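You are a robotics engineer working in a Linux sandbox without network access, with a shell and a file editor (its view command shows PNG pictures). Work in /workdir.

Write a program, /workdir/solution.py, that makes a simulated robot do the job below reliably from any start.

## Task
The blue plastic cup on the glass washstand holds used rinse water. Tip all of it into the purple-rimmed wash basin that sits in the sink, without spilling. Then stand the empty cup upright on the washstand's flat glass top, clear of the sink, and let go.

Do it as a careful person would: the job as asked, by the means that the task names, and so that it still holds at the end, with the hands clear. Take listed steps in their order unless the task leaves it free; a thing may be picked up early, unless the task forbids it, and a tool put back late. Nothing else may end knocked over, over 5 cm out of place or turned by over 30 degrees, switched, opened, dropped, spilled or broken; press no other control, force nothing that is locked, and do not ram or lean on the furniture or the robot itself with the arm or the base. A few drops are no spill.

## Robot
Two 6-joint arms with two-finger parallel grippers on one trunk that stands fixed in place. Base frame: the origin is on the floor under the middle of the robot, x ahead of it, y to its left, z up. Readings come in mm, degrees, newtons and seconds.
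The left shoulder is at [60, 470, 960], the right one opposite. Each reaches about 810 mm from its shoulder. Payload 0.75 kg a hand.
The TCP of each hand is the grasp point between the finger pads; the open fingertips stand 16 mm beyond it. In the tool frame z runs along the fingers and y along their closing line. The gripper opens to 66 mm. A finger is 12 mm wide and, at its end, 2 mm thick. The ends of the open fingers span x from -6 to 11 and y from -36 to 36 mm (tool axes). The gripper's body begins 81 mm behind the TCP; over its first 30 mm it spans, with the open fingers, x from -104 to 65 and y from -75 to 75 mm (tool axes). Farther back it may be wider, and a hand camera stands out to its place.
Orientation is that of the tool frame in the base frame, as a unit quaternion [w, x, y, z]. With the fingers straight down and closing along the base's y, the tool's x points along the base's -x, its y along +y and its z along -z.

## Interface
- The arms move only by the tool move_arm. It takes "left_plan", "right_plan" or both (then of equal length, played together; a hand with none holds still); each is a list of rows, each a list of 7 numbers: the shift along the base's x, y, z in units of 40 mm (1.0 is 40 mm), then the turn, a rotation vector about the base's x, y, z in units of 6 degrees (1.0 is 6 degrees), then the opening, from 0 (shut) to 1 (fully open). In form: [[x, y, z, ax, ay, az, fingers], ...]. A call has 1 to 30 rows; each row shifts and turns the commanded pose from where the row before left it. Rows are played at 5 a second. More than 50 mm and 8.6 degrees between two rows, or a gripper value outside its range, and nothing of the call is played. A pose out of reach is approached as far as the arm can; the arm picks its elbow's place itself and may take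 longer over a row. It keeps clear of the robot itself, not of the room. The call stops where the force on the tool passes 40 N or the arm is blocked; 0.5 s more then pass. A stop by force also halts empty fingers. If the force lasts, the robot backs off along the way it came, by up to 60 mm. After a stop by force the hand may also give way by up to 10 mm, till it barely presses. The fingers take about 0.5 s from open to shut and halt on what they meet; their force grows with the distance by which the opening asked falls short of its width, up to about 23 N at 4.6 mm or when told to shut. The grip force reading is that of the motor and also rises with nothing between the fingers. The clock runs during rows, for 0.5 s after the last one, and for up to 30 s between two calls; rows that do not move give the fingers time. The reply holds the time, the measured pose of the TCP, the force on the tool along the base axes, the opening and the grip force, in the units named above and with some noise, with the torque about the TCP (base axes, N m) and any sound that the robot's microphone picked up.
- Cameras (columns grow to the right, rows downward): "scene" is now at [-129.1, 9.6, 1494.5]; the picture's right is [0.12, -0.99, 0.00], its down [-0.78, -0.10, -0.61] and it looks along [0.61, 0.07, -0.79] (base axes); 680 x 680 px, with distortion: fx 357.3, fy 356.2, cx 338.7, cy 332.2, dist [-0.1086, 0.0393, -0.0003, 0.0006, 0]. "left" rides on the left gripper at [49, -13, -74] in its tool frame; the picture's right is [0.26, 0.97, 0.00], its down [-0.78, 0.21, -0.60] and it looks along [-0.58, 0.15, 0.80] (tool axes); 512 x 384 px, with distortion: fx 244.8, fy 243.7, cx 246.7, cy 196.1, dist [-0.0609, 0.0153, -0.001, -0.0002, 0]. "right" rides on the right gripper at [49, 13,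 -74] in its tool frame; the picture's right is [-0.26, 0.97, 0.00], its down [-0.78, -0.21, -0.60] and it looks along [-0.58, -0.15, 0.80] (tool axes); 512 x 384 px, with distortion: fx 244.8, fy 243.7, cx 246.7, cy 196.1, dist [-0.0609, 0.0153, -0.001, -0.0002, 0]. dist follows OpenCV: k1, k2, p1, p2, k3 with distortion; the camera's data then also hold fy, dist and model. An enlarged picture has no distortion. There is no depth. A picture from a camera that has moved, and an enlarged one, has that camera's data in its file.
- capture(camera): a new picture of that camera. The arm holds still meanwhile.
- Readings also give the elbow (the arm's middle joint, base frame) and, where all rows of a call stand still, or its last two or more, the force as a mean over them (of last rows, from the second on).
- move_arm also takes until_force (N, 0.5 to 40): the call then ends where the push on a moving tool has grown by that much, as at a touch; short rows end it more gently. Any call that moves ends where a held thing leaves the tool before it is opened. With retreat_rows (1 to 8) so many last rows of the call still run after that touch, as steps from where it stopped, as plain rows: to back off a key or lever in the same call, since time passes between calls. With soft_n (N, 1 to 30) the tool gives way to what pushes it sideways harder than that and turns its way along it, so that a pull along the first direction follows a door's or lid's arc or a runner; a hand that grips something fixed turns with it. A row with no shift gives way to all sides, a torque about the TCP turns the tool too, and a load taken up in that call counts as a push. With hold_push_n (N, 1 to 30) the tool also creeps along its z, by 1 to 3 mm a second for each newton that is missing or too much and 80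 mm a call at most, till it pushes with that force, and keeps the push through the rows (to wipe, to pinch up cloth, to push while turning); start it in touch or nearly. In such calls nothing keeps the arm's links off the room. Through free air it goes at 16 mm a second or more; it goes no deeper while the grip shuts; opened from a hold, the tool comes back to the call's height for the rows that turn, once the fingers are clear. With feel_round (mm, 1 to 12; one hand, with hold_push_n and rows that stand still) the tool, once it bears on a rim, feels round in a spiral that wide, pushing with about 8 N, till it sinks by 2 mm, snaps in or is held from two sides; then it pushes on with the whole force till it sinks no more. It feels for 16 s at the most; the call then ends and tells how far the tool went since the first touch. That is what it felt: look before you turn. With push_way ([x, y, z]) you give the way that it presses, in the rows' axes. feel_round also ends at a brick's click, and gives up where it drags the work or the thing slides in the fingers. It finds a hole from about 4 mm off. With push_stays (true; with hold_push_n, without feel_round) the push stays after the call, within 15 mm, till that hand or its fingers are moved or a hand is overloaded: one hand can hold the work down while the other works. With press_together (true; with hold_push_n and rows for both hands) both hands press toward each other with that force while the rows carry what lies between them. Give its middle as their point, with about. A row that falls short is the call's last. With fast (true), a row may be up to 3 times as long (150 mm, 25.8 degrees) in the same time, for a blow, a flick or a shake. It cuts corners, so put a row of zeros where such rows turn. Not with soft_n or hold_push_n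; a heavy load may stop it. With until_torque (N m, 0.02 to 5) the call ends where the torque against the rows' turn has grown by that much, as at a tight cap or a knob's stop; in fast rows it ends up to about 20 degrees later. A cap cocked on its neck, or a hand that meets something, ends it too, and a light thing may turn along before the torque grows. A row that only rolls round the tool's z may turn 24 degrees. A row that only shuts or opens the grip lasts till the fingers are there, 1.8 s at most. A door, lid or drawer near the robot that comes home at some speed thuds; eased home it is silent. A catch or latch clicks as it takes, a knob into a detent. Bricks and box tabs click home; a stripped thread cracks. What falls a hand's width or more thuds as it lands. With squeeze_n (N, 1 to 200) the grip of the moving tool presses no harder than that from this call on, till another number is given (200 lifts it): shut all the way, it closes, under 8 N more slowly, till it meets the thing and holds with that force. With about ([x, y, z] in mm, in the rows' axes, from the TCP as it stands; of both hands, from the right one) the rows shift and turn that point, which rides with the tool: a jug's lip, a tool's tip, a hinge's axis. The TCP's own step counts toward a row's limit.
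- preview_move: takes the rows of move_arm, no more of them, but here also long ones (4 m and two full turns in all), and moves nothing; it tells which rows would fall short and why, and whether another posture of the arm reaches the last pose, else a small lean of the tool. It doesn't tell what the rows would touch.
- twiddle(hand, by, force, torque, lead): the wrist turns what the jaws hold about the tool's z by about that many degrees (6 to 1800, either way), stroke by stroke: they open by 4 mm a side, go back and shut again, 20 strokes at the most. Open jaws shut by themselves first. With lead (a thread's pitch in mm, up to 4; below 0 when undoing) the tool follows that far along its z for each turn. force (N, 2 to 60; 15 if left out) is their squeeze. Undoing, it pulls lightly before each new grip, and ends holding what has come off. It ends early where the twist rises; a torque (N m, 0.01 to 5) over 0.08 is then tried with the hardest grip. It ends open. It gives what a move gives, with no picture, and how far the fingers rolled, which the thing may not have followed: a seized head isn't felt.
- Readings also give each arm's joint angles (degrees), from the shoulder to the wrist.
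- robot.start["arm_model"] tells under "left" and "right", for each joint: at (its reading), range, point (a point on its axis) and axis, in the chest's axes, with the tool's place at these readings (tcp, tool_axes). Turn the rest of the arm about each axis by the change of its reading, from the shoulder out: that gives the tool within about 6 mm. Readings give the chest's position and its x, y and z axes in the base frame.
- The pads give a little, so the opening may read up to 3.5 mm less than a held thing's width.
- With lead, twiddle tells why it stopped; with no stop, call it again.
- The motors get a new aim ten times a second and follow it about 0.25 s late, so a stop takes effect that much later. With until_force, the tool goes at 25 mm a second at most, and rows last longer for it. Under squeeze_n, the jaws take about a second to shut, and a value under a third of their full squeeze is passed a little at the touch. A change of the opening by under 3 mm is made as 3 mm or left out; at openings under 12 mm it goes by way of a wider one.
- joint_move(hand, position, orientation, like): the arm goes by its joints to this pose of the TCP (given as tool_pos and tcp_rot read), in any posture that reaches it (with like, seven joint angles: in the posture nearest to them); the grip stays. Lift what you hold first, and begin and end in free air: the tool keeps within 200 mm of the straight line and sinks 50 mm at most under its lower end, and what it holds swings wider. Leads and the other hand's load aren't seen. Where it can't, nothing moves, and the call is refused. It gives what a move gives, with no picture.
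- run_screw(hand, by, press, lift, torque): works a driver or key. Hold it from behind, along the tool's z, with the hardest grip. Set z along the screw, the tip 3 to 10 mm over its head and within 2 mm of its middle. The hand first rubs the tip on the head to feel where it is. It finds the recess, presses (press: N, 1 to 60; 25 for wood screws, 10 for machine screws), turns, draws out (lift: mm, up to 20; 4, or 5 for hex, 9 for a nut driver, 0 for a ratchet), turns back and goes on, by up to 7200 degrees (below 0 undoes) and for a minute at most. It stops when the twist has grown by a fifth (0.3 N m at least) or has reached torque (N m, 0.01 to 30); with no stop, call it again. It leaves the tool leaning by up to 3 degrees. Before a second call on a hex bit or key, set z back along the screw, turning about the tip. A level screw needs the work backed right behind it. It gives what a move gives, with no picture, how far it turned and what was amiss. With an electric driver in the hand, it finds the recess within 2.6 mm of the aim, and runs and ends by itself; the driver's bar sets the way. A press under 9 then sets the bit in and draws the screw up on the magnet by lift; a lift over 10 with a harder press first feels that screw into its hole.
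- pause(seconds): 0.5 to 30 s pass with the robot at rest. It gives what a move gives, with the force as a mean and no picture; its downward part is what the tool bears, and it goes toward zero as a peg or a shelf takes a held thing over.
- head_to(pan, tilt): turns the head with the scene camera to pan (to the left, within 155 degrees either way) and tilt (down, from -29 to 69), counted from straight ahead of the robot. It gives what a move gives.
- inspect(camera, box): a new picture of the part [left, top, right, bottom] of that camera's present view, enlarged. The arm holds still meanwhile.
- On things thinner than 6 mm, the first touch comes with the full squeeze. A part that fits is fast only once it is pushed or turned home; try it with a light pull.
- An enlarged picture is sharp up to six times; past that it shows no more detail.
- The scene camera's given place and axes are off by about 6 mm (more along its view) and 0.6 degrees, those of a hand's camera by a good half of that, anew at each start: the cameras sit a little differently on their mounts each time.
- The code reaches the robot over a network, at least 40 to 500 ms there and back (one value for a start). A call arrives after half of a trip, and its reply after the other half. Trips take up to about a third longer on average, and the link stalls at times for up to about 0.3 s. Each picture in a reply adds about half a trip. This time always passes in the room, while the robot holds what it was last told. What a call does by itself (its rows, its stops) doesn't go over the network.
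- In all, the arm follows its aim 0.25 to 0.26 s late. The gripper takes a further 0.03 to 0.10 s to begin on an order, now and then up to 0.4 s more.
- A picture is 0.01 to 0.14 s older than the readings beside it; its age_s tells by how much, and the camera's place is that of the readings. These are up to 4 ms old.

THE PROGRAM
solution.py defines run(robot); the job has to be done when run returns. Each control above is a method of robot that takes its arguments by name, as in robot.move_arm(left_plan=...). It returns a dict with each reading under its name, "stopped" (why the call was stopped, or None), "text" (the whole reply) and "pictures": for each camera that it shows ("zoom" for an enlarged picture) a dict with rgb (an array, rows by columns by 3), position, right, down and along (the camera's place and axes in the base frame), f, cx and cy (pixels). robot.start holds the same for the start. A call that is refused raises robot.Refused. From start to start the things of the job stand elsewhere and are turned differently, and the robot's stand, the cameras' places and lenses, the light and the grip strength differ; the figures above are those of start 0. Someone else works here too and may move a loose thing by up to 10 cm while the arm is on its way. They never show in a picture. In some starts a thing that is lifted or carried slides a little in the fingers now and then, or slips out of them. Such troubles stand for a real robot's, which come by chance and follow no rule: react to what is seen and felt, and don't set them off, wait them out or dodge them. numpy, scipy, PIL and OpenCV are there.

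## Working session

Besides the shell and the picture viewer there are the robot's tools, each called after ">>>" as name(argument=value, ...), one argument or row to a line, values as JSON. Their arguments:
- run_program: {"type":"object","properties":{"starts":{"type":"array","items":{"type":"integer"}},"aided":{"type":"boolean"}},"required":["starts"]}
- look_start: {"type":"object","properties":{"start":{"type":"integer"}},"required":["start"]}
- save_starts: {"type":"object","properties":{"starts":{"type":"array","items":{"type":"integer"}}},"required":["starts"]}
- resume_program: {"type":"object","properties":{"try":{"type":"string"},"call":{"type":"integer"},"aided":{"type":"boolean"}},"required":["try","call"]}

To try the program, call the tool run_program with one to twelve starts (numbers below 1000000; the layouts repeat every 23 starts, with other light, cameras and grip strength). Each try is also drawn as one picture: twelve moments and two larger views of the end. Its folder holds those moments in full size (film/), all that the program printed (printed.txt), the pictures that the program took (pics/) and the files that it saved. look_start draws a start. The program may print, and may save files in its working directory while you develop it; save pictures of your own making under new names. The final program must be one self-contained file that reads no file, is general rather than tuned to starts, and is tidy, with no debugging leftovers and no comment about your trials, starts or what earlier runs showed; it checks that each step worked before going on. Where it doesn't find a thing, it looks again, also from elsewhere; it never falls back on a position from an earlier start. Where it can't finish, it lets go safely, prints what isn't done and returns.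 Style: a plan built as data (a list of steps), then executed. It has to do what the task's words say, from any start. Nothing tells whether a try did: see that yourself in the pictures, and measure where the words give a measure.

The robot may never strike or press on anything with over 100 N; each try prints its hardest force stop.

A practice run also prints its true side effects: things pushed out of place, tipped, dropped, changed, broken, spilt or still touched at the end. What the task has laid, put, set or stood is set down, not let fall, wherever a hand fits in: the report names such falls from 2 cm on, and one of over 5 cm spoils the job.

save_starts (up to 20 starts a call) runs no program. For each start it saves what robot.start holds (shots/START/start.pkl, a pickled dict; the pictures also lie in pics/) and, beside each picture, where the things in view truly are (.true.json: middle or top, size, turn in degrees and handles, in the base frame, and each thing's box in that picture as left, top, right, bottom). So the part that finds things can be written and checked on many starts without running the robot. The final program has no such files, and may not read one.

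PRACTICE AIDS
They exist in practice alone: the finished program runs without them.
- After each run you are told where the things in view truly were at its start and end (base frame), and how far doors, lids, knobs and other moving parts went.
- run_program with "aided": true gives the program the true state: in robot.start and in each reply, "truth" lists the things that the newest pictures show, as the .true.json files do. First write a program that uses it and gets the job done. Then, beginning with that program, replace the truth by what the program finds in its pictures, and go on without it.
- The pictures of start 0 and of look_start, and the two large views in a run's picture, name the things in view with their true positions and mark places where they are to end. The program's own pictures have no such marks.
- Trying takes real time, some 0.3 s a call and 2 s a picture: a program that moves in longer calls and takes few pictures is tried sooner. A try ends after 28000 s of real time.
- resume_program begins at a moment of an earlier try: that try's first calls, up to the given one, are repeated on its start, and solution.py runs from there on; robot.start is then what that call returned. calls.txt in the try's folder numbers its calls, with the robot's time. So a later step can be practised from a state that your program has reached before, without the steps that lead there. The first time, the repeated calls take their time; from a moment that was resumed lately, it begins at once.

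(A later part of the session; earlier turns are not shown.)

```bash
cd /workdir && cat src/a_head.py src/b_vision.py
```

```text
"""Empty the blue cup into the wash basin and stand it on the washstand's glass top.

The head camera finds the washstand, the basin and the cup. Steered by its own camera, one hand
comes round the cup low down, where it is narrower than the jaws, and grips it above its centre of
mass. The hand's pictures also tell how far the arm's joints stand off their readings and, later,
how the cup sits in the fingers.
The wrist rolls to pour, and the cup is set down by touch on a roomy spot of the glass.
After a step that did not work, the plan is built anew from what is known then.
Lengths are in mm, angles in degrees.
"""
from collections import namedtuple
from functools import partial

import cv2
import numpy as np
from scipy.linalg import block_diag
from scipy.ndimage import map_coordinates
from scipy.optimize import least_squares
from scipy.spatial import cKDTree
from scipy.spatial.transform import Rotation

UP = np.array([0.0, 0.0, 1.0])

# The cup, a tapered tumbler.
CUP_HEIGHT, CUP_FOOT_RADIUS, CUP_RIM_RADIUS = 100.0, 28.5, 36.7

# The washstand, in its own frame: origin in the middle of the sink, y toward the back wall.
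GLASS_HEIGHT = 880.0
GLASS_HALF = np.array([(55, -240), (120, -228), (172, -210), (228, -177), (274, -138), (291, -113),
                       (300, -86), (312, 23), (336, 83), (348, 135), (348, 178), (343, 211),
                       (326, 252), (310, 266)], float)
GLASS_OUTLINE = np.vstack([GLASS_HALF, GLASS_HALF[::-1] * (-1, 1)]) + (8, -3)
SINK_RADIUS, SINK_HEIGHT = 212.0, 888.0
BACK_WALL, SIDE_WALL = 260.0, 365.0
CURTAIN_FRONT, CURTAIN_HEM = 190.0, 1120.0
TAP_POSTS = ((102.0, 205.0, 105.0, 1025.0), (66.0, 128.0, 42.0, 970.0))  # x, y, radius, top
CLUTTER_HEIGHT = 935.0

# The basin: its purple band, and the whole rim with the handles.
BAND_RADIUS, BAND_HEIGHT = 139.0, 895.0
BASIN_RADIUS, BASIN_HEIGHT = 162.0, 904.0

# The hand, in the tool frame: the outlines of the open fingers, and boxes that enclose the rest.
FULL_OPENING = 66.0
FINGERS = np.array([[(-20.4, 38.3 * side, -40.0), (-1.2, 33.2 * side, 16.0),
                     (8.8, 33.7 * side, 17.1), (19.9, 55.2 * side, -36.0)] for side in (1, -1)])
HAND_BOXES = (((-28, 28), (-75, 75), (-125, -81)), ((35, 63), (-26, 26), (-95, -70)),
              ((-104, -50), (-28, 28), (-135, -81)), ((-45, 45), (-45, 45), (-230, -140)))

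# The arms. Their six joints are counted from the shoulder out.
SHOULDERS = {"left": (60.0, 470.0, 960.0), "right": (60.0, -470.0, 960.0)}
UPPER_ARM, FOREARM, WRIST, ELBOW_BEND, FOREARM_RADIUS = 305.9, 300.0, 199.7, 11.25, 50.0
JOINT_LOW, JOINT_HIGH = np.array([-170, -101, 25, -168, 9, -168]), np.array([170, 67, 174, 168, 123, 168])
JOINT_DOUBT = np.array([3.0, 2.0, 2.0, 5.0, 2.5, 3.5])  # how far a joint may stand from its reading
JOINT_PLAY = np.array([0.15, 0.37, 0.42, 0.18, 0.22, 0.18])  # how far friction holds it back
SHOULDER_PLAY, SHOULDER_SAG = 1.75e-3, 3.15e-3  # more at the second joint, for each mm of reach
FREE_SPEED, CARRY_SPEED, POUR_SPEED, CLOSE_SPEED = 125.0, 70.0, 50.0, 30.0

# The way the job is done. A bend is how far the hand points aside from the arm's upright plane;
# it keeps the wrist from standing straight, where the arm cannot follow.
ENTRY_HEIGHT, GRIP_HEIGHT, GRIP_AHEAD = 31.0, 50.0, 3.0  # of the TCP on the cup, and of the cup's axis
GRIP_PITCH, GRIP_BENDS = 38.0, (-22, 22, -35, 35, -50, 50)
LOOK_BACK, LOOK_HEIGHT, LOOK_PITCHES = 55.0, 150.0, (65.0, GRIP_PITCH)
APPROACH = (70.0, 44.0, 27.0, 13.0)
CARRY_HEIGHTS = (70.0, 120.0, 170.0)
POUR_BEND, POUR_GAP, POUR_LEAD, POUR_ROLLS = 25.0, 28.0, 40.0, (0, 30, 55, 80, 110, 140, 170)
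FULL_TILT, EMPTY_TILT = 136.0, 115.0  # of the cup: aimed at, and the least that drains it
MOST_SLIDE, MOST_SWING = 13.0, 13.0  # in the fingers; beyond these the cup is taken anew to pour
AMPLE_CLEARANCE, LEAST_CLEARANCE = 22.0, 2.0
ATTEMPTS, REGRIPS = 10, 4

Cup = namedtuple("Cup", "foot axis")
Pose = namedtuple("Pose", "position axes")
Step = namedtuple("Step", "text action")


class Setback(Exception):
    """A step found that it did not work."""


# ---------------------------------------------------------------------------------- geometry

def unit(vectors):
    return vectors / np.maximum(np.linalg.norm(vectors, axis=-1, keepdims=True), 1e-9)


def turn(vector):
    """The rotation matrix of a rotation vector in degrees."""
    return Rotation.from_rotvec(vector, degrees=True).as_matrix()


def angle_between(a, b):
    return np.degrees(np.arccos(np.clip((unit(a) * unit(b)).sum(-1), -1, 1)))


def heading(angle):
    """Level unit vectors at these angles from the x axis."""
    angle = np.radians(angle)
    return np.stack([np.cos(angle), np.sin(angle), np.zeros_like(angle)], -1)


def at_height(flat, height):
    return np.concatenate([flat[..., :2], np.full(flat.shape[:-1] + (1,), height)], -1)


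def grid(*axes):
    return np.stack(np.meshgrid(*axes, indexing="ij"), -1)


def between(a, b, shares):
    return a + np.multiply.outer(shares, b - a)


# ------------------------------------------------------------------------------------ vision

class View:
    """A picture with its camera, placed in the base frame unless a place is given."""

    def __init__(self, picture, place=None):
        self.picture = picture
        self.position, self.axes = place or (
            np.asarray(picture["position"], float),
            np.column_stack([picture[axis] for axis in ("right", "down", "along")]))
        rgb = cv2.GaussianBlur(picture["rgb"].astype(np.float32), (0, 0), 0.8)
        few = rgb[::4, ::4].reshape(-1, 3)
        grey = few[(few.min(1) > 0.7 * few.max(1)) & (few.sum(1) >= np.median(few.sum(1)))]
        white = np.median(grey, 0) + 1 if len(grey) > 50 else np.full(3, 90.0)
        self.rgb = rgb * (90.0 / white).astype(np.float32)
        red, green, blue = cv2.split(cv2.GaussianBlur(self.rgb, (0, 0), 0.8))
        self.amber = (red - blue) / (red + blue + 12)
        self.blue = np.clip((blue - np.maximum(red, 0.8 * green + 0.2 * red)) / (blue + 12) / 0.35, 0, 1)
        self.purple = np.clip((np.minimum(blue, 1.25 * red) - green) / (blue + green + 12), -0.02, 0.1)

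    def pixels(self, points, place=None):
        position, axes = place or (self.position, self.axes)
        seen = (points - position) @ axes
        depth = np.maximum(seen[..., 2], 1.0)
        x, y = np.clip(seen[..., 0] / depth, -3, 3), np.clip(seen[..., 1] / depth, -3, 3)
        k1, k2, p1, p2, k3 = self.picture.get("dist", np.zeros(5))
        r2 = x * x + y * y
        stretch = 1 + r2 * (k1 + r2 * (k2 + r2 * k3))
        x, y = (x * stretch + 2 * p1 * x * y + p2 * (r2 + 2 * x * x),
                y * stretch + 2 * p2 * x * y + p1 * (r2 + 2 * y * y))
        f = self.picture["f"]
        return np.stack([self.picture["cx"] + f * x,
                         self.picture["cy"] + self.picture.get("fy", f) * y], -1)

    def shows(self, pixels):
        return ((pixels > 2) & (pixels < np.array(self.rgb.shape[1::-1]) - 3)).all(-1)


def sample(field, pixels):
    if field.ndim == 3:
        return np.stack([sample(layer, pixels) for layer in np.moveaxis(field, 2, 0)], -1)
    return map_coordinates(field, [pixels[..., 1], pixels[..., 0]], order=1, mode="nearest")


def outward(pixels, ahead, inside):
    """Normals of an outline in the picture, pointing away from the pixels given as inside."""
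    normals = unit(ahead - pixels)[..., ::-1] * (1, -1)
    return normals * np.sign(((pixels - inside) * normals).sum(-1, keepdims=True))


def falling(field):
    """Edge strength along lines of pixels: how fast the field falls on the way out."""
    return lambda lines: -np.gradient(sample(field, lines), axis=1)


def changing(rgb):
    """Edge strength along lines of pixels: how fast the colour changes."""
    return lambda lines: np.linalg.norm(np.gradient(sample(rgb, lines), axis=1), axis=-1)


def fit_outline(outline, guess, spread, passes, visible):
    """Move a model's outline onto the edges of a picture.

    outline(values) gives its pixels and their normals. Each pass is (edge strength, reach in
    pixels). Returns the values, and the shares of the outline that are in view and on an edge.
    """
    values = np.array(guess, float)
    spread = np.asarray(spread, float)
    for strength, reach in passes:
        pixels, normals = outline(values)
        steps = np.arange(-reach - 0.5, reach + 0.6, 0.5)
        found = strength(pixels[:, None] + steps[:, None] * normals[:, None])
        peak = found[:, 1:-1].argmax(1) + 1
        before, best, after = (found[np.arange(len(peak)), peak + k] for k in (-1, 0, 1))
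        bend = np.minimum(before - 2 * best + after, -1e-9)
        offsets = steps[peak] + np.clip(0.25 * (before - after) / bend, -0.25, 0.25)
        seen = visible(pixels)
        if seen.sum() < 8:
            return values, 0.0, 0.0
        trust = seen * np.clip(best / max(np.median(best[seen]), 1e-9), 0, 1)
        slopes = np.column_stack([((outline(values + nudge)[0] - pixels) * normals).sum(1) / 0.01
                                  for nudge in 0.01 * np.diag(spread)])
        change = np.zeros(len(values))
        for tolerance in np.geomspace(reach, max(0.4, reach / 6), 8):
            weights = trust / (tolerance ** 2 + (offsets - slopes @ change) ** 2)
            change = np.linalg.solve(slopes.T @ (weights[:, None] * slopes) + np.eye(len(values)),
                                     slopes.T @ (weights * offsets) - (values - guess) / spread)
        values += change * spread
    return values, seen.mean(), (np.abs(offsets - slopes @ change) < 1.0)[seen].mean()


class Washstand:
    """The washstand's place in the base frame."""

    def __init__(self, x, y, yaw):
        self.origin, self.axes = np.array([x, y, 0.0]), turn(UP * yaw)

    def to_base(self, flat):
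        return self.origin + at_height(flat, GLASS_HEIGHT) @ self.axes.T

    def to_own(self, points):
        return (points - self.origin) @ self.axes


def inside_glass(flat):
    """How far points in the washstand's frame lie inside the glass top's edge."""
    starts, sides = GLASS_OUTLINE, np.roll(GLASS_OUTLINE, -1, 0) - GLASS_OUTLINE
    away = flat[..., None, :2] - starts
    along = np.clip((away * sides).sum(-1) / (sides * sides).sum(-1), 0, 1)
    distances = np.linalg.norm(away - along[..., None] * sides, axis=-1)
    leftward = sides[:, 0] * away[..., 1] - sides[:, 1] * away[..., 0]
    nearest = distances.argmin(-1)[..., None]
    return np.copysign(distances.min(-1), np.take_along_axis(leftward, nearest, -1)[..., 0])


def flat_room(flat):
    """How far points in the washstand's frame lie from both the glass's edge and the sink."""
    return np.minimum(inside_glass(flat), np.linalg.norm(flat[..., :2], axis=-1) - SINK_RADIUS)


def find_washstand(view):
    """Match the shape of the glass top to what is amber at its height."""
    cell, half = 12.0, 35
    floor = grid(np.arange(-500, 1500, cell), np.arange(-1300, 1300, cell))
    pixels = view.pixels(at_height(floor, GLASS_HEIGHT))
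    amber = (np.clip(sample(view.amber, pixels) / 0.3, 0, 1) * view.shows(pixels)).astype(np.float32)
    side = cell * np.arange(-half, half + 1)
    room = flat_room(grid(side, side))
    shape = ((room > 0) * 1.0 - ((room < -10) & (room > -60))).astype(np.float32)
    matches = []
    for yaw in range(-180, 180, 5):
        turned = cv2.warpAffine(shape, cv2.getRotationMatrix2D((half, half), yaw, 1), shape.shape)
        scores = cv2.matchTemplate(amber, turned, cv2.TM_CCORR) / (room > 0).sum()
        i, j = np.unravel_index(scores.argmax(), scores.shape)
        matches.append((scores.max(), *floor[i + half, j + half], yaw))
    score, *guess = max(matches)
    corners = zip(GLASS_OUTLINE, np.roll(GLASS_OUTLINE, -1, 0))
    edge = np.vstack([between(a, b, np.arange(0, 1, 15 / np.linalg.norm(b - a))) for a, b in corners])

    def outline(values):
        stand = Washstand(*values)
        pixels = view.pixels(stand.to_base(edge))
        return pixels, outward(pixels, np.roll(pixels, -1, 0), pixels.mean(0))

    passes = [(falling(np.clip(view.amber, 0, 0.4)), reach) for reach in (10, 6, 4)]
    values, _, agreed = fit_outline(outline, guess, (20, 20, 4), passes, view.shows)
    return Washstand(*values) if score > 0.4 and agreed > 0.25 else None


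def find_basin(view, stand):
    """The middle of the basin: where its purple band fits, in the sink."""
    side = np.arange(-60, 61, 3.0)
    middles = at_height(stand.to_base(grid(side, side).reshape(-1, 2)), BAND_HEIGHT)
    spokes = heading(np.arange(0, 360, 8.0))
    inner, band, outer = (sample(view.purple, view.pixels(middles[:, None] + spokes * radius))
                          for radius in BAND_RADIUS + np.array([-24, 0, 24]))
    scores = (band - (inner + outer) / 2).mean(1)
    return middles[scores.argmax()] if scores.max() > 0.02 else None


def cup_outline(view, foot, axis):
    """Pixels and normals of the cup's silhouette: both sides, the foot and the rim.

    foot may hold many places at once.
    """
    foot, axis = np.asarray(foot)[..., None, :], unit(axis)
    eye = view.position - foot
    rise = (eye * axis).sum(-1, keepdims=True)
    level = eye - rise * axis
    near = unit(level)
    across = np.cross(axis, near)
    taper = (CUP_RIM_RADIUS - CUP_FOOT_RADIUS) / CUP_HEIGHT
    graze = np.arccos(np.clip((CUP_FOOT_RADIUS + taper * rise)
                              / np.linalg.norm(level, axis=-1, keepdims=True), -0.99, 0.99))
    wall = np.linspace(5, CUP_HEIGHT - 3, 24)[:, None]
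    arc = np.linspace(-0.92, 0.92, 16)[:, None]
    front, back = graze * arc, np.pi + (np.pi - graze) * arc
    angles = np.concatenate([graze + 0 * wall, -graze + 0 * wall, np.where(rise > 0, front, back),
                             np.where(rise > CUP_HEIGHT, back, front)], -2)
    heights = np.vstack([wall, wall, 0 * arc + 0.8, 0 * arc + CUP_HEIGHT - 0.3])
    on_wall = (np.arange(len(heights)) < 2 * len(wall))[:, None]

    def project(angle, height):
        spoke = np.cos(angle) * near + np.sin(angle) * across
        return view.pixels(foot + height * axis + (CUP_FOOT_RADIUS + taper * height) * spoke)

    pixels = project(angles, heights)
    ahead = project(angles + 0.01 * ~on_wall, heights + 0.5 * on_wall)
    return pixels, outward(pixels, ahead, view.pixels(foot + axis * CUP_HEIGHT / 2))


def cup_likeness(view, feet, axis, visible):
    """For each place, how much bluer the picture is just inside the cup's outline than outside."""
    pixels, normals = cup_outline(view, feet, axis)
    step = 0.06 * np.linalg.norm(pixels - pixels.mean(-2, keepdims=True), axis=-1).mean(-1)
    step = (step[..., None, None] + 1.5) * normals
    seen = visible(pixels)
    contrast = sample(view.blue, pixels - step) - sample(view.blue, pixels + step)
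    return (contrast * seen).sum(-1) / np.maximum(seen.sum(-1), 0.5 * seen.shape[-1])


def find_cup(view, stand):
    """The foot of the cup where it stands upright on the glass."""
    spots = grid(np.arange(-350, 370, 7.0), np.arange(-250, 260, 7.0)).reshape(-1, 2)
    feet = stand.to_base(spots[flat_room(spots) > -10])
    scores = cup_likeness(view, feet, UP, view.shows)
    passes = [(falling(view.blue), 5), (falling(view.blue), 3), (changing(view.rgb), 2)]
    values, _, agreed = fit_outline(lambda v: cup_outline(view, at_height(v, GLASS_HEIGHT), UP),
                                    feet[scores.argmax(), :2], (10, 10), passes, view.shows)
    return at_height(values, GLASS_HEIGHT) if scores.max() > 0.4 and agreed > 0.4 else None


def find_clutter(view, stand, cup):
    """Points on the glass that something other than the cup covers, such as the rag."""
    spots = grid(np.arange(-350, 370, 5.0), np.arange(-250, 260, 5.0))
    points = stand.to_base(spots)
    pixels = view.pixels(points)
    hidden = np.zeros(view.amber.shape, np.uint8)
    rim, normals = cup_outline(view, *cup)
    cv2.fillConvexPoly(hidden, cv2.convexHull(np.round(rim + 2 * normals).astype(np.int32)), 1)
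    covered = (flat_room(spots) > 6) & view.shows(pixels) & (sample(hidden, pixels) == 0)
    covered &= (sample(view.amber, pixels) < 0.2) & (sample(view.rgb, pixels).max(-1) > 35)
    covered = cv2.morphologyEx(covered.astype(np.uint8), cv2.MORPH_OPEN, np.ones((3, 3), np.uint8))
    _, labels, sizes, _ = cv2.connectedComponentsWithStats(covered)
    return points[(labels > 0) & (sizes[labels, cv2.CC_STAT_AREA] >= 60)]


def find_mount(pictures, nominal):
    """Where the hand's camera truly sits, from its pictures of the open fingers.

    The brightest of several pictures leaves the fingers dark against a light ground.
    """
    view = View(dict(pictures[0], rgb=np.max([p["rgb"] for p in pictures], 0)), nominal)
    dark = -np.log(view.rgb.max(2) + 10)
    edges = [(0, 1, np.linspace(0, 0.96, 24)), (1, 2, np.linspace(0.25, 0.75, 6)),
             (2, 3, np.linspace(0.04, 1, 24))]
    points, ahead = (np.vstack([between(f[a], f[b], shares + more) for f in FINGERS for a, b, shares in edges])
                     for more in (0, 0.01))
    inside = np.repeat(FINGERS.mean(1), len(points) // 2, 0)

    def place(values):
        return nominal[0] + values[:3], turn(values[3:]) @ nominal[1]

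    def outline(values):
        pixels, *others = (view.pixels(p, place(values)) for p in (points, ahead, inside))
        return pixels, outward(pixels, *others)

    side = np.arange(-12, 12.1, 1.2)
    shifts = grid(side, side, side).reshape(-1, 3)
    pixels, step = view.pixels(points - shifts[:, None]), 4 * outline(np.zeros(6))[1]
    scores = np.clip(sample(dark, pixels - step) - sample(dark, pixels + step), -0.6, 0.6).mean(1)
    passes = [(falling(dark), 6), (falling(-view.rgb.max(2)), 3), (falling(-view.rgb.max(2)), 2)]
    values, _, agreed = fit_outline(outline, np.r_[shifts[scores.argmax()], 0, 0, 0],
                                    (3, 3, 3, 0.1, 0.1, 0.1), passes, view.shows)
    return place(values) if agreed > 0.75 else None


def trace_cup(view, guess, spread, passes, visible):
    """Fit the cup's outline from a guess; also gives the shares of it in view and on an edge."""
    passes = passes + [(changing(view.rgb), reach) for reach in (4, 3, 2)]
    values, seen, agreed = fit_outline(lambda v: cup_outline(view, v[:3], v[3:]), np.r_[guess], spread,
                                       passes, visible)
    return Cup(values[:3], unit(values[3:])), seen, agreed


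def sight_standing(view, guess, doubt):
    """The cup in the tool frame, within about doubt mm of a guess, seen past the open fingers."""
    hidden = np.zeros(view.amber.shape, np.uint8)
    for finger in FINGERS:
        longer = np.vstack([finger, finger[[0, 3]] + 0.25 * (finger[[0, 3]] - finger[[1, 2]])])
        hull = cv2.convexHull(np.round(view.pixels(longer)).astype(np.int32))
        cv2.fillConvexPoly(hidden, hull, 1)
        cv2.polylines(hidden, [hull], True, 1, 9)

    def visible(pixels):
        return view.shows(pixels) & (sample(hidden, pixels) == 0)

    foot, axis = guess
    for reach in (doubt, doubt / 5):
        side = np.linspace(-reach, reach, 13)
        feet = foot + grid(side, side, side[::2]).reshape(-1, 3) @ view.axes.T
        foot = feet[cup_likeness(view, feet, axis, visible).argmax()]
    found, seen, agreed = trace_cup(view, Cup(foot, axis), (8, 8, 8, 0.05, 0.05, 0.05),
                                    [(falling(view.blue), reach) for reach in (14, 8, 5)], visible)
    note(seen=seen, agreed=agreed, likeness=cup_likeness(view, *found, visible), foot=found.foot, axis=found.axis)
    return found if seen > 0.3 and agreed > 0.6 and cup_likeness(view, *found, visible) > 0.35 else None


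def sight_between(view, last):
    """The cup in the tool frame, where it may have slid or swung between the fingers.

    Their inner faces mirror its blue, so the outline is judged by any change of colour across it.
    """
    shades = np.log(view.rgb + 10)

    def crispness(feet, axis, step):
        pixels, normals = cup_outline(view, feet, axis)
        change = sample(shades, pixels - step * normals) - sample(shades, pixels + step * normals)
        edge = np.minimum(np.linalg.norm(change, axis=-1) / (0.2 + 0.05 * step), 1)
        blue = np.minimum(2 * sample(view.blue, pixels - (step + 3) * normals), 1)
        seen = view.shows(pixels)
        return (edge * blue * seen).sum(-1) / np.maximum(seen.sum(-1), 0.3 * seen.shape[-1])

    guesses = []
    for pitch in range(14, 80, 4):
        axes = tool_axes(0, pitch, 0)
        for depths in np.arange(-21, 15, 3.0).reshape(3, -1):
            feet = grid(depths, [0.0], np.arange(-76, -9, 2.0)).reshape(-1, 3) @ axes
            scores = crispness(feet, UP @ axes, 4)
            guesses.append((scores.max(), Cup(feet[scores.argmax()], UP @ axes)))
    guesses.sort(key=lambda guess: -guess[0])
    fits = [trace_cup(view, guess, (4, 0.6, 4, 0.04, 0.02, 0.04), [(changing(shades), 5)], view.shows)[0]
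            for guess in [last, *(cup for _, cup in guesses[:6])]]
    scores = [crispness(*fit, 2) - min(np.linalg.norm(fit.foot - last.foot) / 200, 0.04) for fit in fits]
    best = fits[np.argmax(scores)]
    note(agreed=max(scores), likeness=scores[0], foot=best.foot, axis=best.axis)
    return best if max(scores) > 0.72 else None
```

```bash
cd /workdir && cat src/c_arm.py src/d_routes.py
```

```text
# --------------------------------------------------------------------------------------- arm

LEVEL_TOOL = turn((0, 90, 0))


def euler(order, *angles):
    return Rotation.from_euler(order, np.stack(np.broadcast_arrays(*angles), -1), degrees=True).as_matrix()


def tool_axes(yaw, pitch, roll):
    """The tool's axes; pitch is counted down from level, and roll is about the fingers."""
    return euler("ZYX", yaw, pitch, roll) @ LEVEL_TOOL


def level_angles(up):
    """The pitch and roll at which a direction given in the tool frame points straight up."""
    return np.degrees([np.arcsin(-up[2]), np.arctan2(up[1], -up[0])])


def twist_between(a, b):
    return Rotation.from_matrix(b @ a.T).as_rotvec(degrees=True)


def line(a, b, shares):
    """Poses on the straight way from one pose to another."""
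    return Pose(between(a.position, b.position, shares),
                turn(np.multiply.outer(shares, twist_between(a.axes, b.axes))) @ a.axes)


def raised(pose, height):
    return Pose(pose.position + height * UP, pose.axes)


def yaw_of(pose):
    return np.degrees(np.arctan2(pose.axes[1, 2], pose.axes[0, 2]))


def drawn_back(pose, distance):
    """The pose moved back and up, along the slope by which the hand comes to the cup."""
    return Pose(pose.position - distance * tool_axes(yaw_of(pose), GRIP_PITCH, 0)[:, 2], pose.axes)


def carried_to(pose, cup):
    return Cup(pose.position + pose.axes @ cup.foot, pose.axes @ cup.axis)


def hand_points(held):
    """Points in the tool frame on the fingers, round the rest of the hand and round a held cup."""
    points = [grid(*(np.linspace(*span, 3) for span in box)).reshape(-1, 3) for box in HAND_BOXES]
    points += [*FINGERS, *((FINGERS + np.roll(FINGERS, 1, 1)) / 2)]
    if held:
        across = unit(np.cross(held.axis, (0, 1, 0)))
        ring = heading(np.arange(0, 360, 30.0))[:, :2] @ np.array([across, np.cross(held.axis, across)])
        points += [held.foot + CUP_FOOT_RADIUS * ring, held.foot + CUP_HEIGHT * held.axis + CUP_RIM_RADIUS * ring]
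    return np.vstack(points)


def resting(pose, held, height):
    """The pose raised or sunk until the lowest point of hand and cup is at this height."""
    return Pose(at_height(pose.position, height - (hand_points(held) @ pose.axes[2]).min()), pose.axes)


class Calibration:
    """What an arm's joints stand off their readings, learnt from the cup standing on the glass.

    The belief holds the six offsets and the x and y of the cup. At first all that is known is that
    the fingertips are within some millimetres of their reading while they point down.
    """

    def __init__(self, arm):
        self.arm, self.belief = arm, np.zeros(8)
        slopes = arm.links(arm.joints(arm.home) + np.eye(6))[2].position - arm.home.position
        self.spread = np.linalg.inv(np.diag(JOINT_DOUBT ** -2) + slopes @ slopes.T / 6.0 ** 2)

    @property
    def offsets(self):
        return self.belief[:6]

    def expect(self, foot, doubt):
        """The cup stands within about doubt mm of this place."""
        self.belief[6:] = foot[:2]
        self.spread = block_diag(self.spread[:6, :6], doubt ** 2 * np.eye(2))

    def learn(self, seen):
        """Take in a sighting of the cup in the tool frame, unless it is far from what was expected."""
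        joints = self.arm.joints(self.arm.read_pose)
        drift = np.diag(np.r_[np.full(6, 0.12), 1.0, 1.0] ** 2)
        weights = np.linalg.inv(np.linalg.cholesky(self.spread + drift))

        def misfit(values):
            foot, axis = carried_to(self.arm.links(joints + values[:6])[2], seen)
            return np.r_[weights @ (values - self.belief), (foot - at_height(values[6:], GLASS_HEIGHT)) / 2.0,
                         np.degrees(axis[:2]) / 0.9]

        fit = least_squares(misfit, self.belief)
        note(cost=fit.cost, belief=fit.x)
        if fit.cost < 16:
            self.belief, self.spread = fit.x, np.linalg.inv(fit.jac.T @ fit.jac)
        return fit.cost < 16


class Arm:
    """One arm with its hand and the hand's camera."""

    def __init__(self, robot, side):
        self.robot, self.side, self.reply = robot, side, robot.start
        self.shoulder = np.array(SHOULDERS[side])
        self.jaws = FULL_OPENING
        self.take_stock()
        self.home = self.read_pose
        self.calibration = Calibration(self)
        view = View(robot.start["pictures"][side])
        self.told_mount = (view.position - self.home.position) @ self.home.axes, self.home.axes.T @ view.axes
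        self.mount = None
        self.finger_pictures = [view.picture]

    def take_stock(self):
        """Take the measured pose as the commanded one."""
        self.ordered = self.read_pose
        self.bias = Pose(np.zeros(3), np.eye(3))

    def read(self, name):
        return np.asarray(self.reply[f"{self.side}_{name}"], float)

    @property
    def read_pose(self):
        return Pose(self.read("tool_pos"), Rotation.from_quat(np.roll(self.read("tcp_rot"), -1)).as_matrix())

    @property
    def pose(self):
        """Where the tool truly is, as far as is known."""
        return self.links(self.joints(self.read_pose) + self.calibration.offsets)[2]

    def to_tool(self, cup):
        position, axes = self.pose
        return Cup((cup.foot - position) @ axes, cup.axis @ axes)

    def to_base(self, cup):
        return carried_to(self.pose, cup)

    def joints(self, poses):
        """The joint angles for poses. One that is too far off gets a stretched arm."""
        x, y, rise = np.moveaxis(poses.position - WRIST * poses.axes[..., 2] - self.shoulder, -1, 0)
        swing, slope = np.degrees(np.arctan2(y, x)), np.arctan2(rise, np.hypot(x, y))
        span = np.sqrt(x * x + y * y + rise * rise)
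        upper, fore = (np.degrees(slope + way * np.arccos(np.clip((a * a + span * span - b * b)
                                                                  / (2 * a * span), -1, 1)))
                       for a, b, way in ((UPPER_ARM, FOREARM, 1), (FOREARM, UPPER_ARM, -1)))
        rest = euler("ZY", swing, -fore).swapaxes(-1, -2) @ poses.axes @ LEVEL_TOOL.T
        return np.concatenate([np.stack([swing, 90 - upper - ELBOW_BEND, upper - fore + ELBOW_BEND], -1),
                               Rotation.from_matrix(rest).as_euler("XYX", degrees=True)], -1)

    def links(self, joints):
        """The elbow, the wrist and the tool's pose for joint angles."""
        swing, lift, fold, *wrist_angles = np.moveaxis(joints, -1, 0)
        elbow = self.shoulder + UPPER_ARM * euler("ZY", swing, lift + ELBOW_BEND - 90)[..., 0]
        forearm = euler("ZY", swing, lift + fold - 90)
        wrist = elbow + FOREARM * forearm[..., 0]
        axes = forearm @ euler("XYX", *wrist_angles) @ LEVEL_TOOL
        return elbow, wrist, Pose(wrist + WRIST * axes[..., 2], axes)

    def pose_for(self, target, carried, bend, pitch, roll):
        """The pose that brings a point given in the tool frame to the target."""
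        aside = (tool_axes(bend, pitch, roll) @ (carried + (0, 0, WRIST)))[1]
        x, y, _ = target - self.shoulder
        swing = np.degrees(np.arctan2(y, x) - np.arcsin(np.clip(aside / np.hypot(x, y), -1, 1)))
        axes = tool_axes(swing + bend, pitch, roll)
        return Pose(target - axes @ carried, axes)

    def play(self, poses, openings):
        rows, ordered = [], self.ordered
        for pose, opening in zip(poses, openings):
            rows.append(np.r_[(pose.position - ordered.position) / 40,
                              twist_between(ordered.axes, pose.axes) / 6, opening / FULL_OPENING].tolist())
            ordered = pose
        self.reply = self.robot.move_arm(**{f"{self.side}_plan": rows})
        self.ordered, self.jaws = ordered, openings[-1]
        if self.reply["stopped"] or "out of reach" in self.reply["text"]:
            self.take_stock()
            raise Setback(f"the arm did not get there ({self.reply['stopped'] or 'out of reach'})")

    def led(self, joints, ways):
        """The poses to command for joints that move these ways, to make up for friction and sag."""
        reach = np.linalg.norm((self.links(joints)[1] - self.shoulder)[..., :2], axis=-1)
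        lead = JOINT_PLAY * ways
        lead[..., 1] += reach * (SHOULDER_PLAY * ways[..., 1] - SHOULDER_SAG)
        return self.links(joints + lead)[2]

    def glide(self, goal, seconds):
        """Ease to a pose. What the arm misses it by goes into the bias of the next move."""
        time = np.linspace(0, 1, int(np.ceil(5 * seconds)) + 1)
        shares = time * time * (3 - 2 * time)
        joints = self.joints(line(self.pose, goal, shares)) - self.calibration.offsets
        ways = np.clip(np.diff(joints, axis=0) / np.diff(shares)[:, None] / 0.15, -1, 1)
        aims = self.led(joints[1:], ways)
        aims = list(map(Pose, aims.position + self.bias.position, aims.axes @ self.bias.axes))
        self.play(aims + aims[-1:], [self.jaws] * (len(aims) + 1))
        note(missed=self.pose.position - goal.position, turned=twist_between(goal.axes, self.pose.axes), at=self.pose.position)
        led = self.led(self.joints(self.read_pose), ways[-1])
        self.bias = Pose(self.ordered.position - led.position, led.axes.T @ self.ordered.axes)
        if np.linalg.norm(self.pose.position - goal.position) > 20:
            raise Setback("the arm did not get there")

    def go(self, goal, speed):
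        """Go straight to a pose at about this many mm a second; turning counts as going too."""
        start = self.pose
        steps = np.diff(self.joints(line(start, goal, np.linspace(0, 1, 21))), axis=0)
        seconds = max(np.linalg.norm(goal.position - start.position),
                      5.5 * np.linalg.norm(twist_between(start.axes, goal.axes)),
                      1.2 * np.abs(steps).max() * len(steps)) / speed
        parts = int(seconds // 5) + 1
        for part in range(1, parts + 1):
            self.glide(line(start, goal, part / parts), 0.5 + seconds / parts)

    def settle(self, goal, speed, within):
        """Go to a pose, and correct until the readings are within so many mm of it."""
        for _ in range(3):
            self.go(goal, speed)
            if np.linalg.norm(goal.position - self.pose.position) < within:
                break

    def touch_down(self, depth):
        """Sink in short steps until the hand no longer follows, then ease off; False if it meets nothing."""
        bias, step, unspent = self.bias, 2.5, 0.0
        for _ in range(int(depth / step)):
            before = self.pose
            self.go(raised(before, -step), CLOSE_SPEED)
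            unspent = max(0.0, unspent + step - 0.5 - (before.position[2] - self.pose.position[2]))
            if unspent > 3:
                self.bias = bias
                self.go(self.pose, CLOSE_SPEED)
                return True
        return False

    def swing(self, aside):
        """Shift the fingers along their closing line by the first joint, which has the least play."""
        position, axes = self.pose
        angle = np.degrees(aside / (np.cross(UP, position - self.shoulder) @ axes[:, 1]))
        about = turn(angle * UP)
        self.go(Pose(self.shoulder + about @ (position - self.shoulder), about @ axes), CLOSE_SPEED)

    def set_jaws(self, openings):
        """Open or shut the fingers through these openings in mm."""
        self.play([self.ordered] * len(openings), openings)

    def look(self):
        """A view from the hand, in the tool frame. Pictures of the open fingers place the camera."""
        picture = self.robot.capture(camera=self.side)["pictures"][self.side]
        if self.jaws == FULL_OPENING and (self.mount is None or len(self.finger_pictures) < 3):
            self.finger_pictures.append(picture)
            self.mount = find_mount(self.finger_pictures, self.told_mount) or self.mount
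        return View(picture, self.mount or self.told_mount)


# ------------------------------------------------------------------------------------ routes

class Room:
    """The washstand with what stands on and around it."""

    def __init__(self, stand, basin, clutter):
        self.stand, self.basin = stand, basin
        self.clutter = cKDTree(np.vstack([stand.to_own(clutter)[:, :2], TAP_POSTS[0][:2]]))

    def clearance(self, points):
        """How far points keep off everything. Heights are well known, so they count double."""
        own = self.stand.to_own(points)
        flat, (x, y, z) = own[..., :2], np.moveaxis(own, -1, 0)
        posts = [*TAP_POSTS, (0, 0, SINK_RADIUS, SINK_HEIGHT),
                 (*self.stand.to_own(self.basin)[:2], BASIN_RADIUS, BASIN_HEIGHT)]
        solids = [(np.hypot(x - px, y - py) - radius, top) for px, py, radius, top in posts]
        solids += [(self.clutter.query(flat)[0], CLUTTER_HEIGHT), (-np.inf, GLASS_HEIGHT)]
        return np.min([*(np.maximum(beside, 2 * (z - top)) for beside, top in solids),
                       BACK_WALL - y, SIDE_WALL - x, np.maximum(CURTAIN_FRONT - y, CURTAIN_HEM - z)], 0)

    def spots(self, near, shunned):
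        """Places on the glass with room for the cup's foot; the roomy ones near a place come first."""
        spots = grid(np.arange(-350, 370, 8.0), np.arange(-250, 260, 8.0)).reshape(-1, 2)
        spare = np.minimum(flat_room(spots), self.clutter.query(spots)[0] + 5) - CUP_FOOT_RADIUS
        feet, spare = self.stand.to_base(spots[spare > 6]), spare[spare > 6]
        merits = np.minimum(spare, 30) - 0.05 * np.linalg.norm(feet - near, axis=1)
        for place in shunned:
            merits -= np.maximum(40 - np.linalg.norm(feet - place, axis=1), 0)
        return [(feet[i], merits[i]) for i in np.argsort(-merits)]


def route_clearance(arm, room, idle, route, held=None):
    """The least clearance of hand, forearm and held cup along a route; -inf if it can't be followed."""
    legs = [line(a, b, np.linspace(0, 1, 9)) for a, b in zip(route, route[1:])]
    poses = Pose(*map(np.concatenate, zip(*legs)))
    joints = arm.joints(poses)
    read = joints - arm.calibration.offsets
    if (read < JOINT_LOW).any() or (read > JOINT_HIGH).any() or np.abs(np.diff(read, axis=0)).max() > 70:
        return -np.inf
    hand = poses.position[:, None] + hand_points(held) @ poses.axes.swapaxes(1, 2)
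    forearm = between(*arm.links(joints)[:2], np.linspace(0, 1, 5))

    def clearance(points):
        apart = points - idle.pose.position
        return np.minimum(room.clearance(points),
                          np.maximum(np.hypot(apart[..., 0], apart[..., 1]) - 110, -30 - apart[..., 2])).min()

    return min(clearance(hand), clearance(forearm) - FOREARM_RADIUS)


def standing_pose(arm, foot, held, bend):
    """The pose that has the held cup upright at a place, as low as the hand allows."""
    return resting(arm.pose_for(foot, held.foot, bend, *level_angles(held.axis)), held, foot[2])


def gripped_cup(height=GRIP_HEIGHT):
    """Where the cup sits in the tool frame with the fingers round it at this height."""
    axes = tool_axes(0, GRIP_PITCH, 0)
    return Cup((GRIP_AHEAD, 0, -height) @ axes, UP @ axes)


def way_in(arm, foot, bend):
    """The route to round the standing cup. From its first two poses the hand sees the whole cup."""
    entry = standing_pose(arm, foot, gripped_cup(ENTRY_HEIGHT), bend)
    above = at_height(entry.position - LOOK_BACK * heading(yaw_of(entry)), GLASS_HEIGHT + LOOK_HEIGHT)
    return [*(Pose(above, tool_axes(yaw_of(entry), pitch, 0)) for pitch in LOOK_PITCHES),
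            drawn_back(entry, APPROACH[0]), entry]


def pour_pose(arm, basin, held, way, roll, extra):
    """The pose that has the cup rolled over so far, just high enough, aimed at the basin's middle."""
    pitch, level = level_angles(held.axis)
    pitch += (max(180 - FULL_TILT - pitch, -10) - pitch) * roll / POUR_ROLLS[-1]
    aim = held.foot + (CUP_HEIGHT + POUR_LEAD) * held.axis
    pose = arm.pose_for(basin, aim, way * POUR_BEND, pitch, level + way * roll)
    return resting(pose, held, BASIN_HEIGHT + POUR_GAP + extra)


def crossing(a, b, height):
    """The level way from above one pose to above another, the held cup so high over the glass."""
    level = max(a.position[2], b.position[2], GLASS_HEIGHT + GRIP_HEIGHT + height)
    return [Pose(at_height(pose.position, level), pose.axes) for pose in (a, b)]
```

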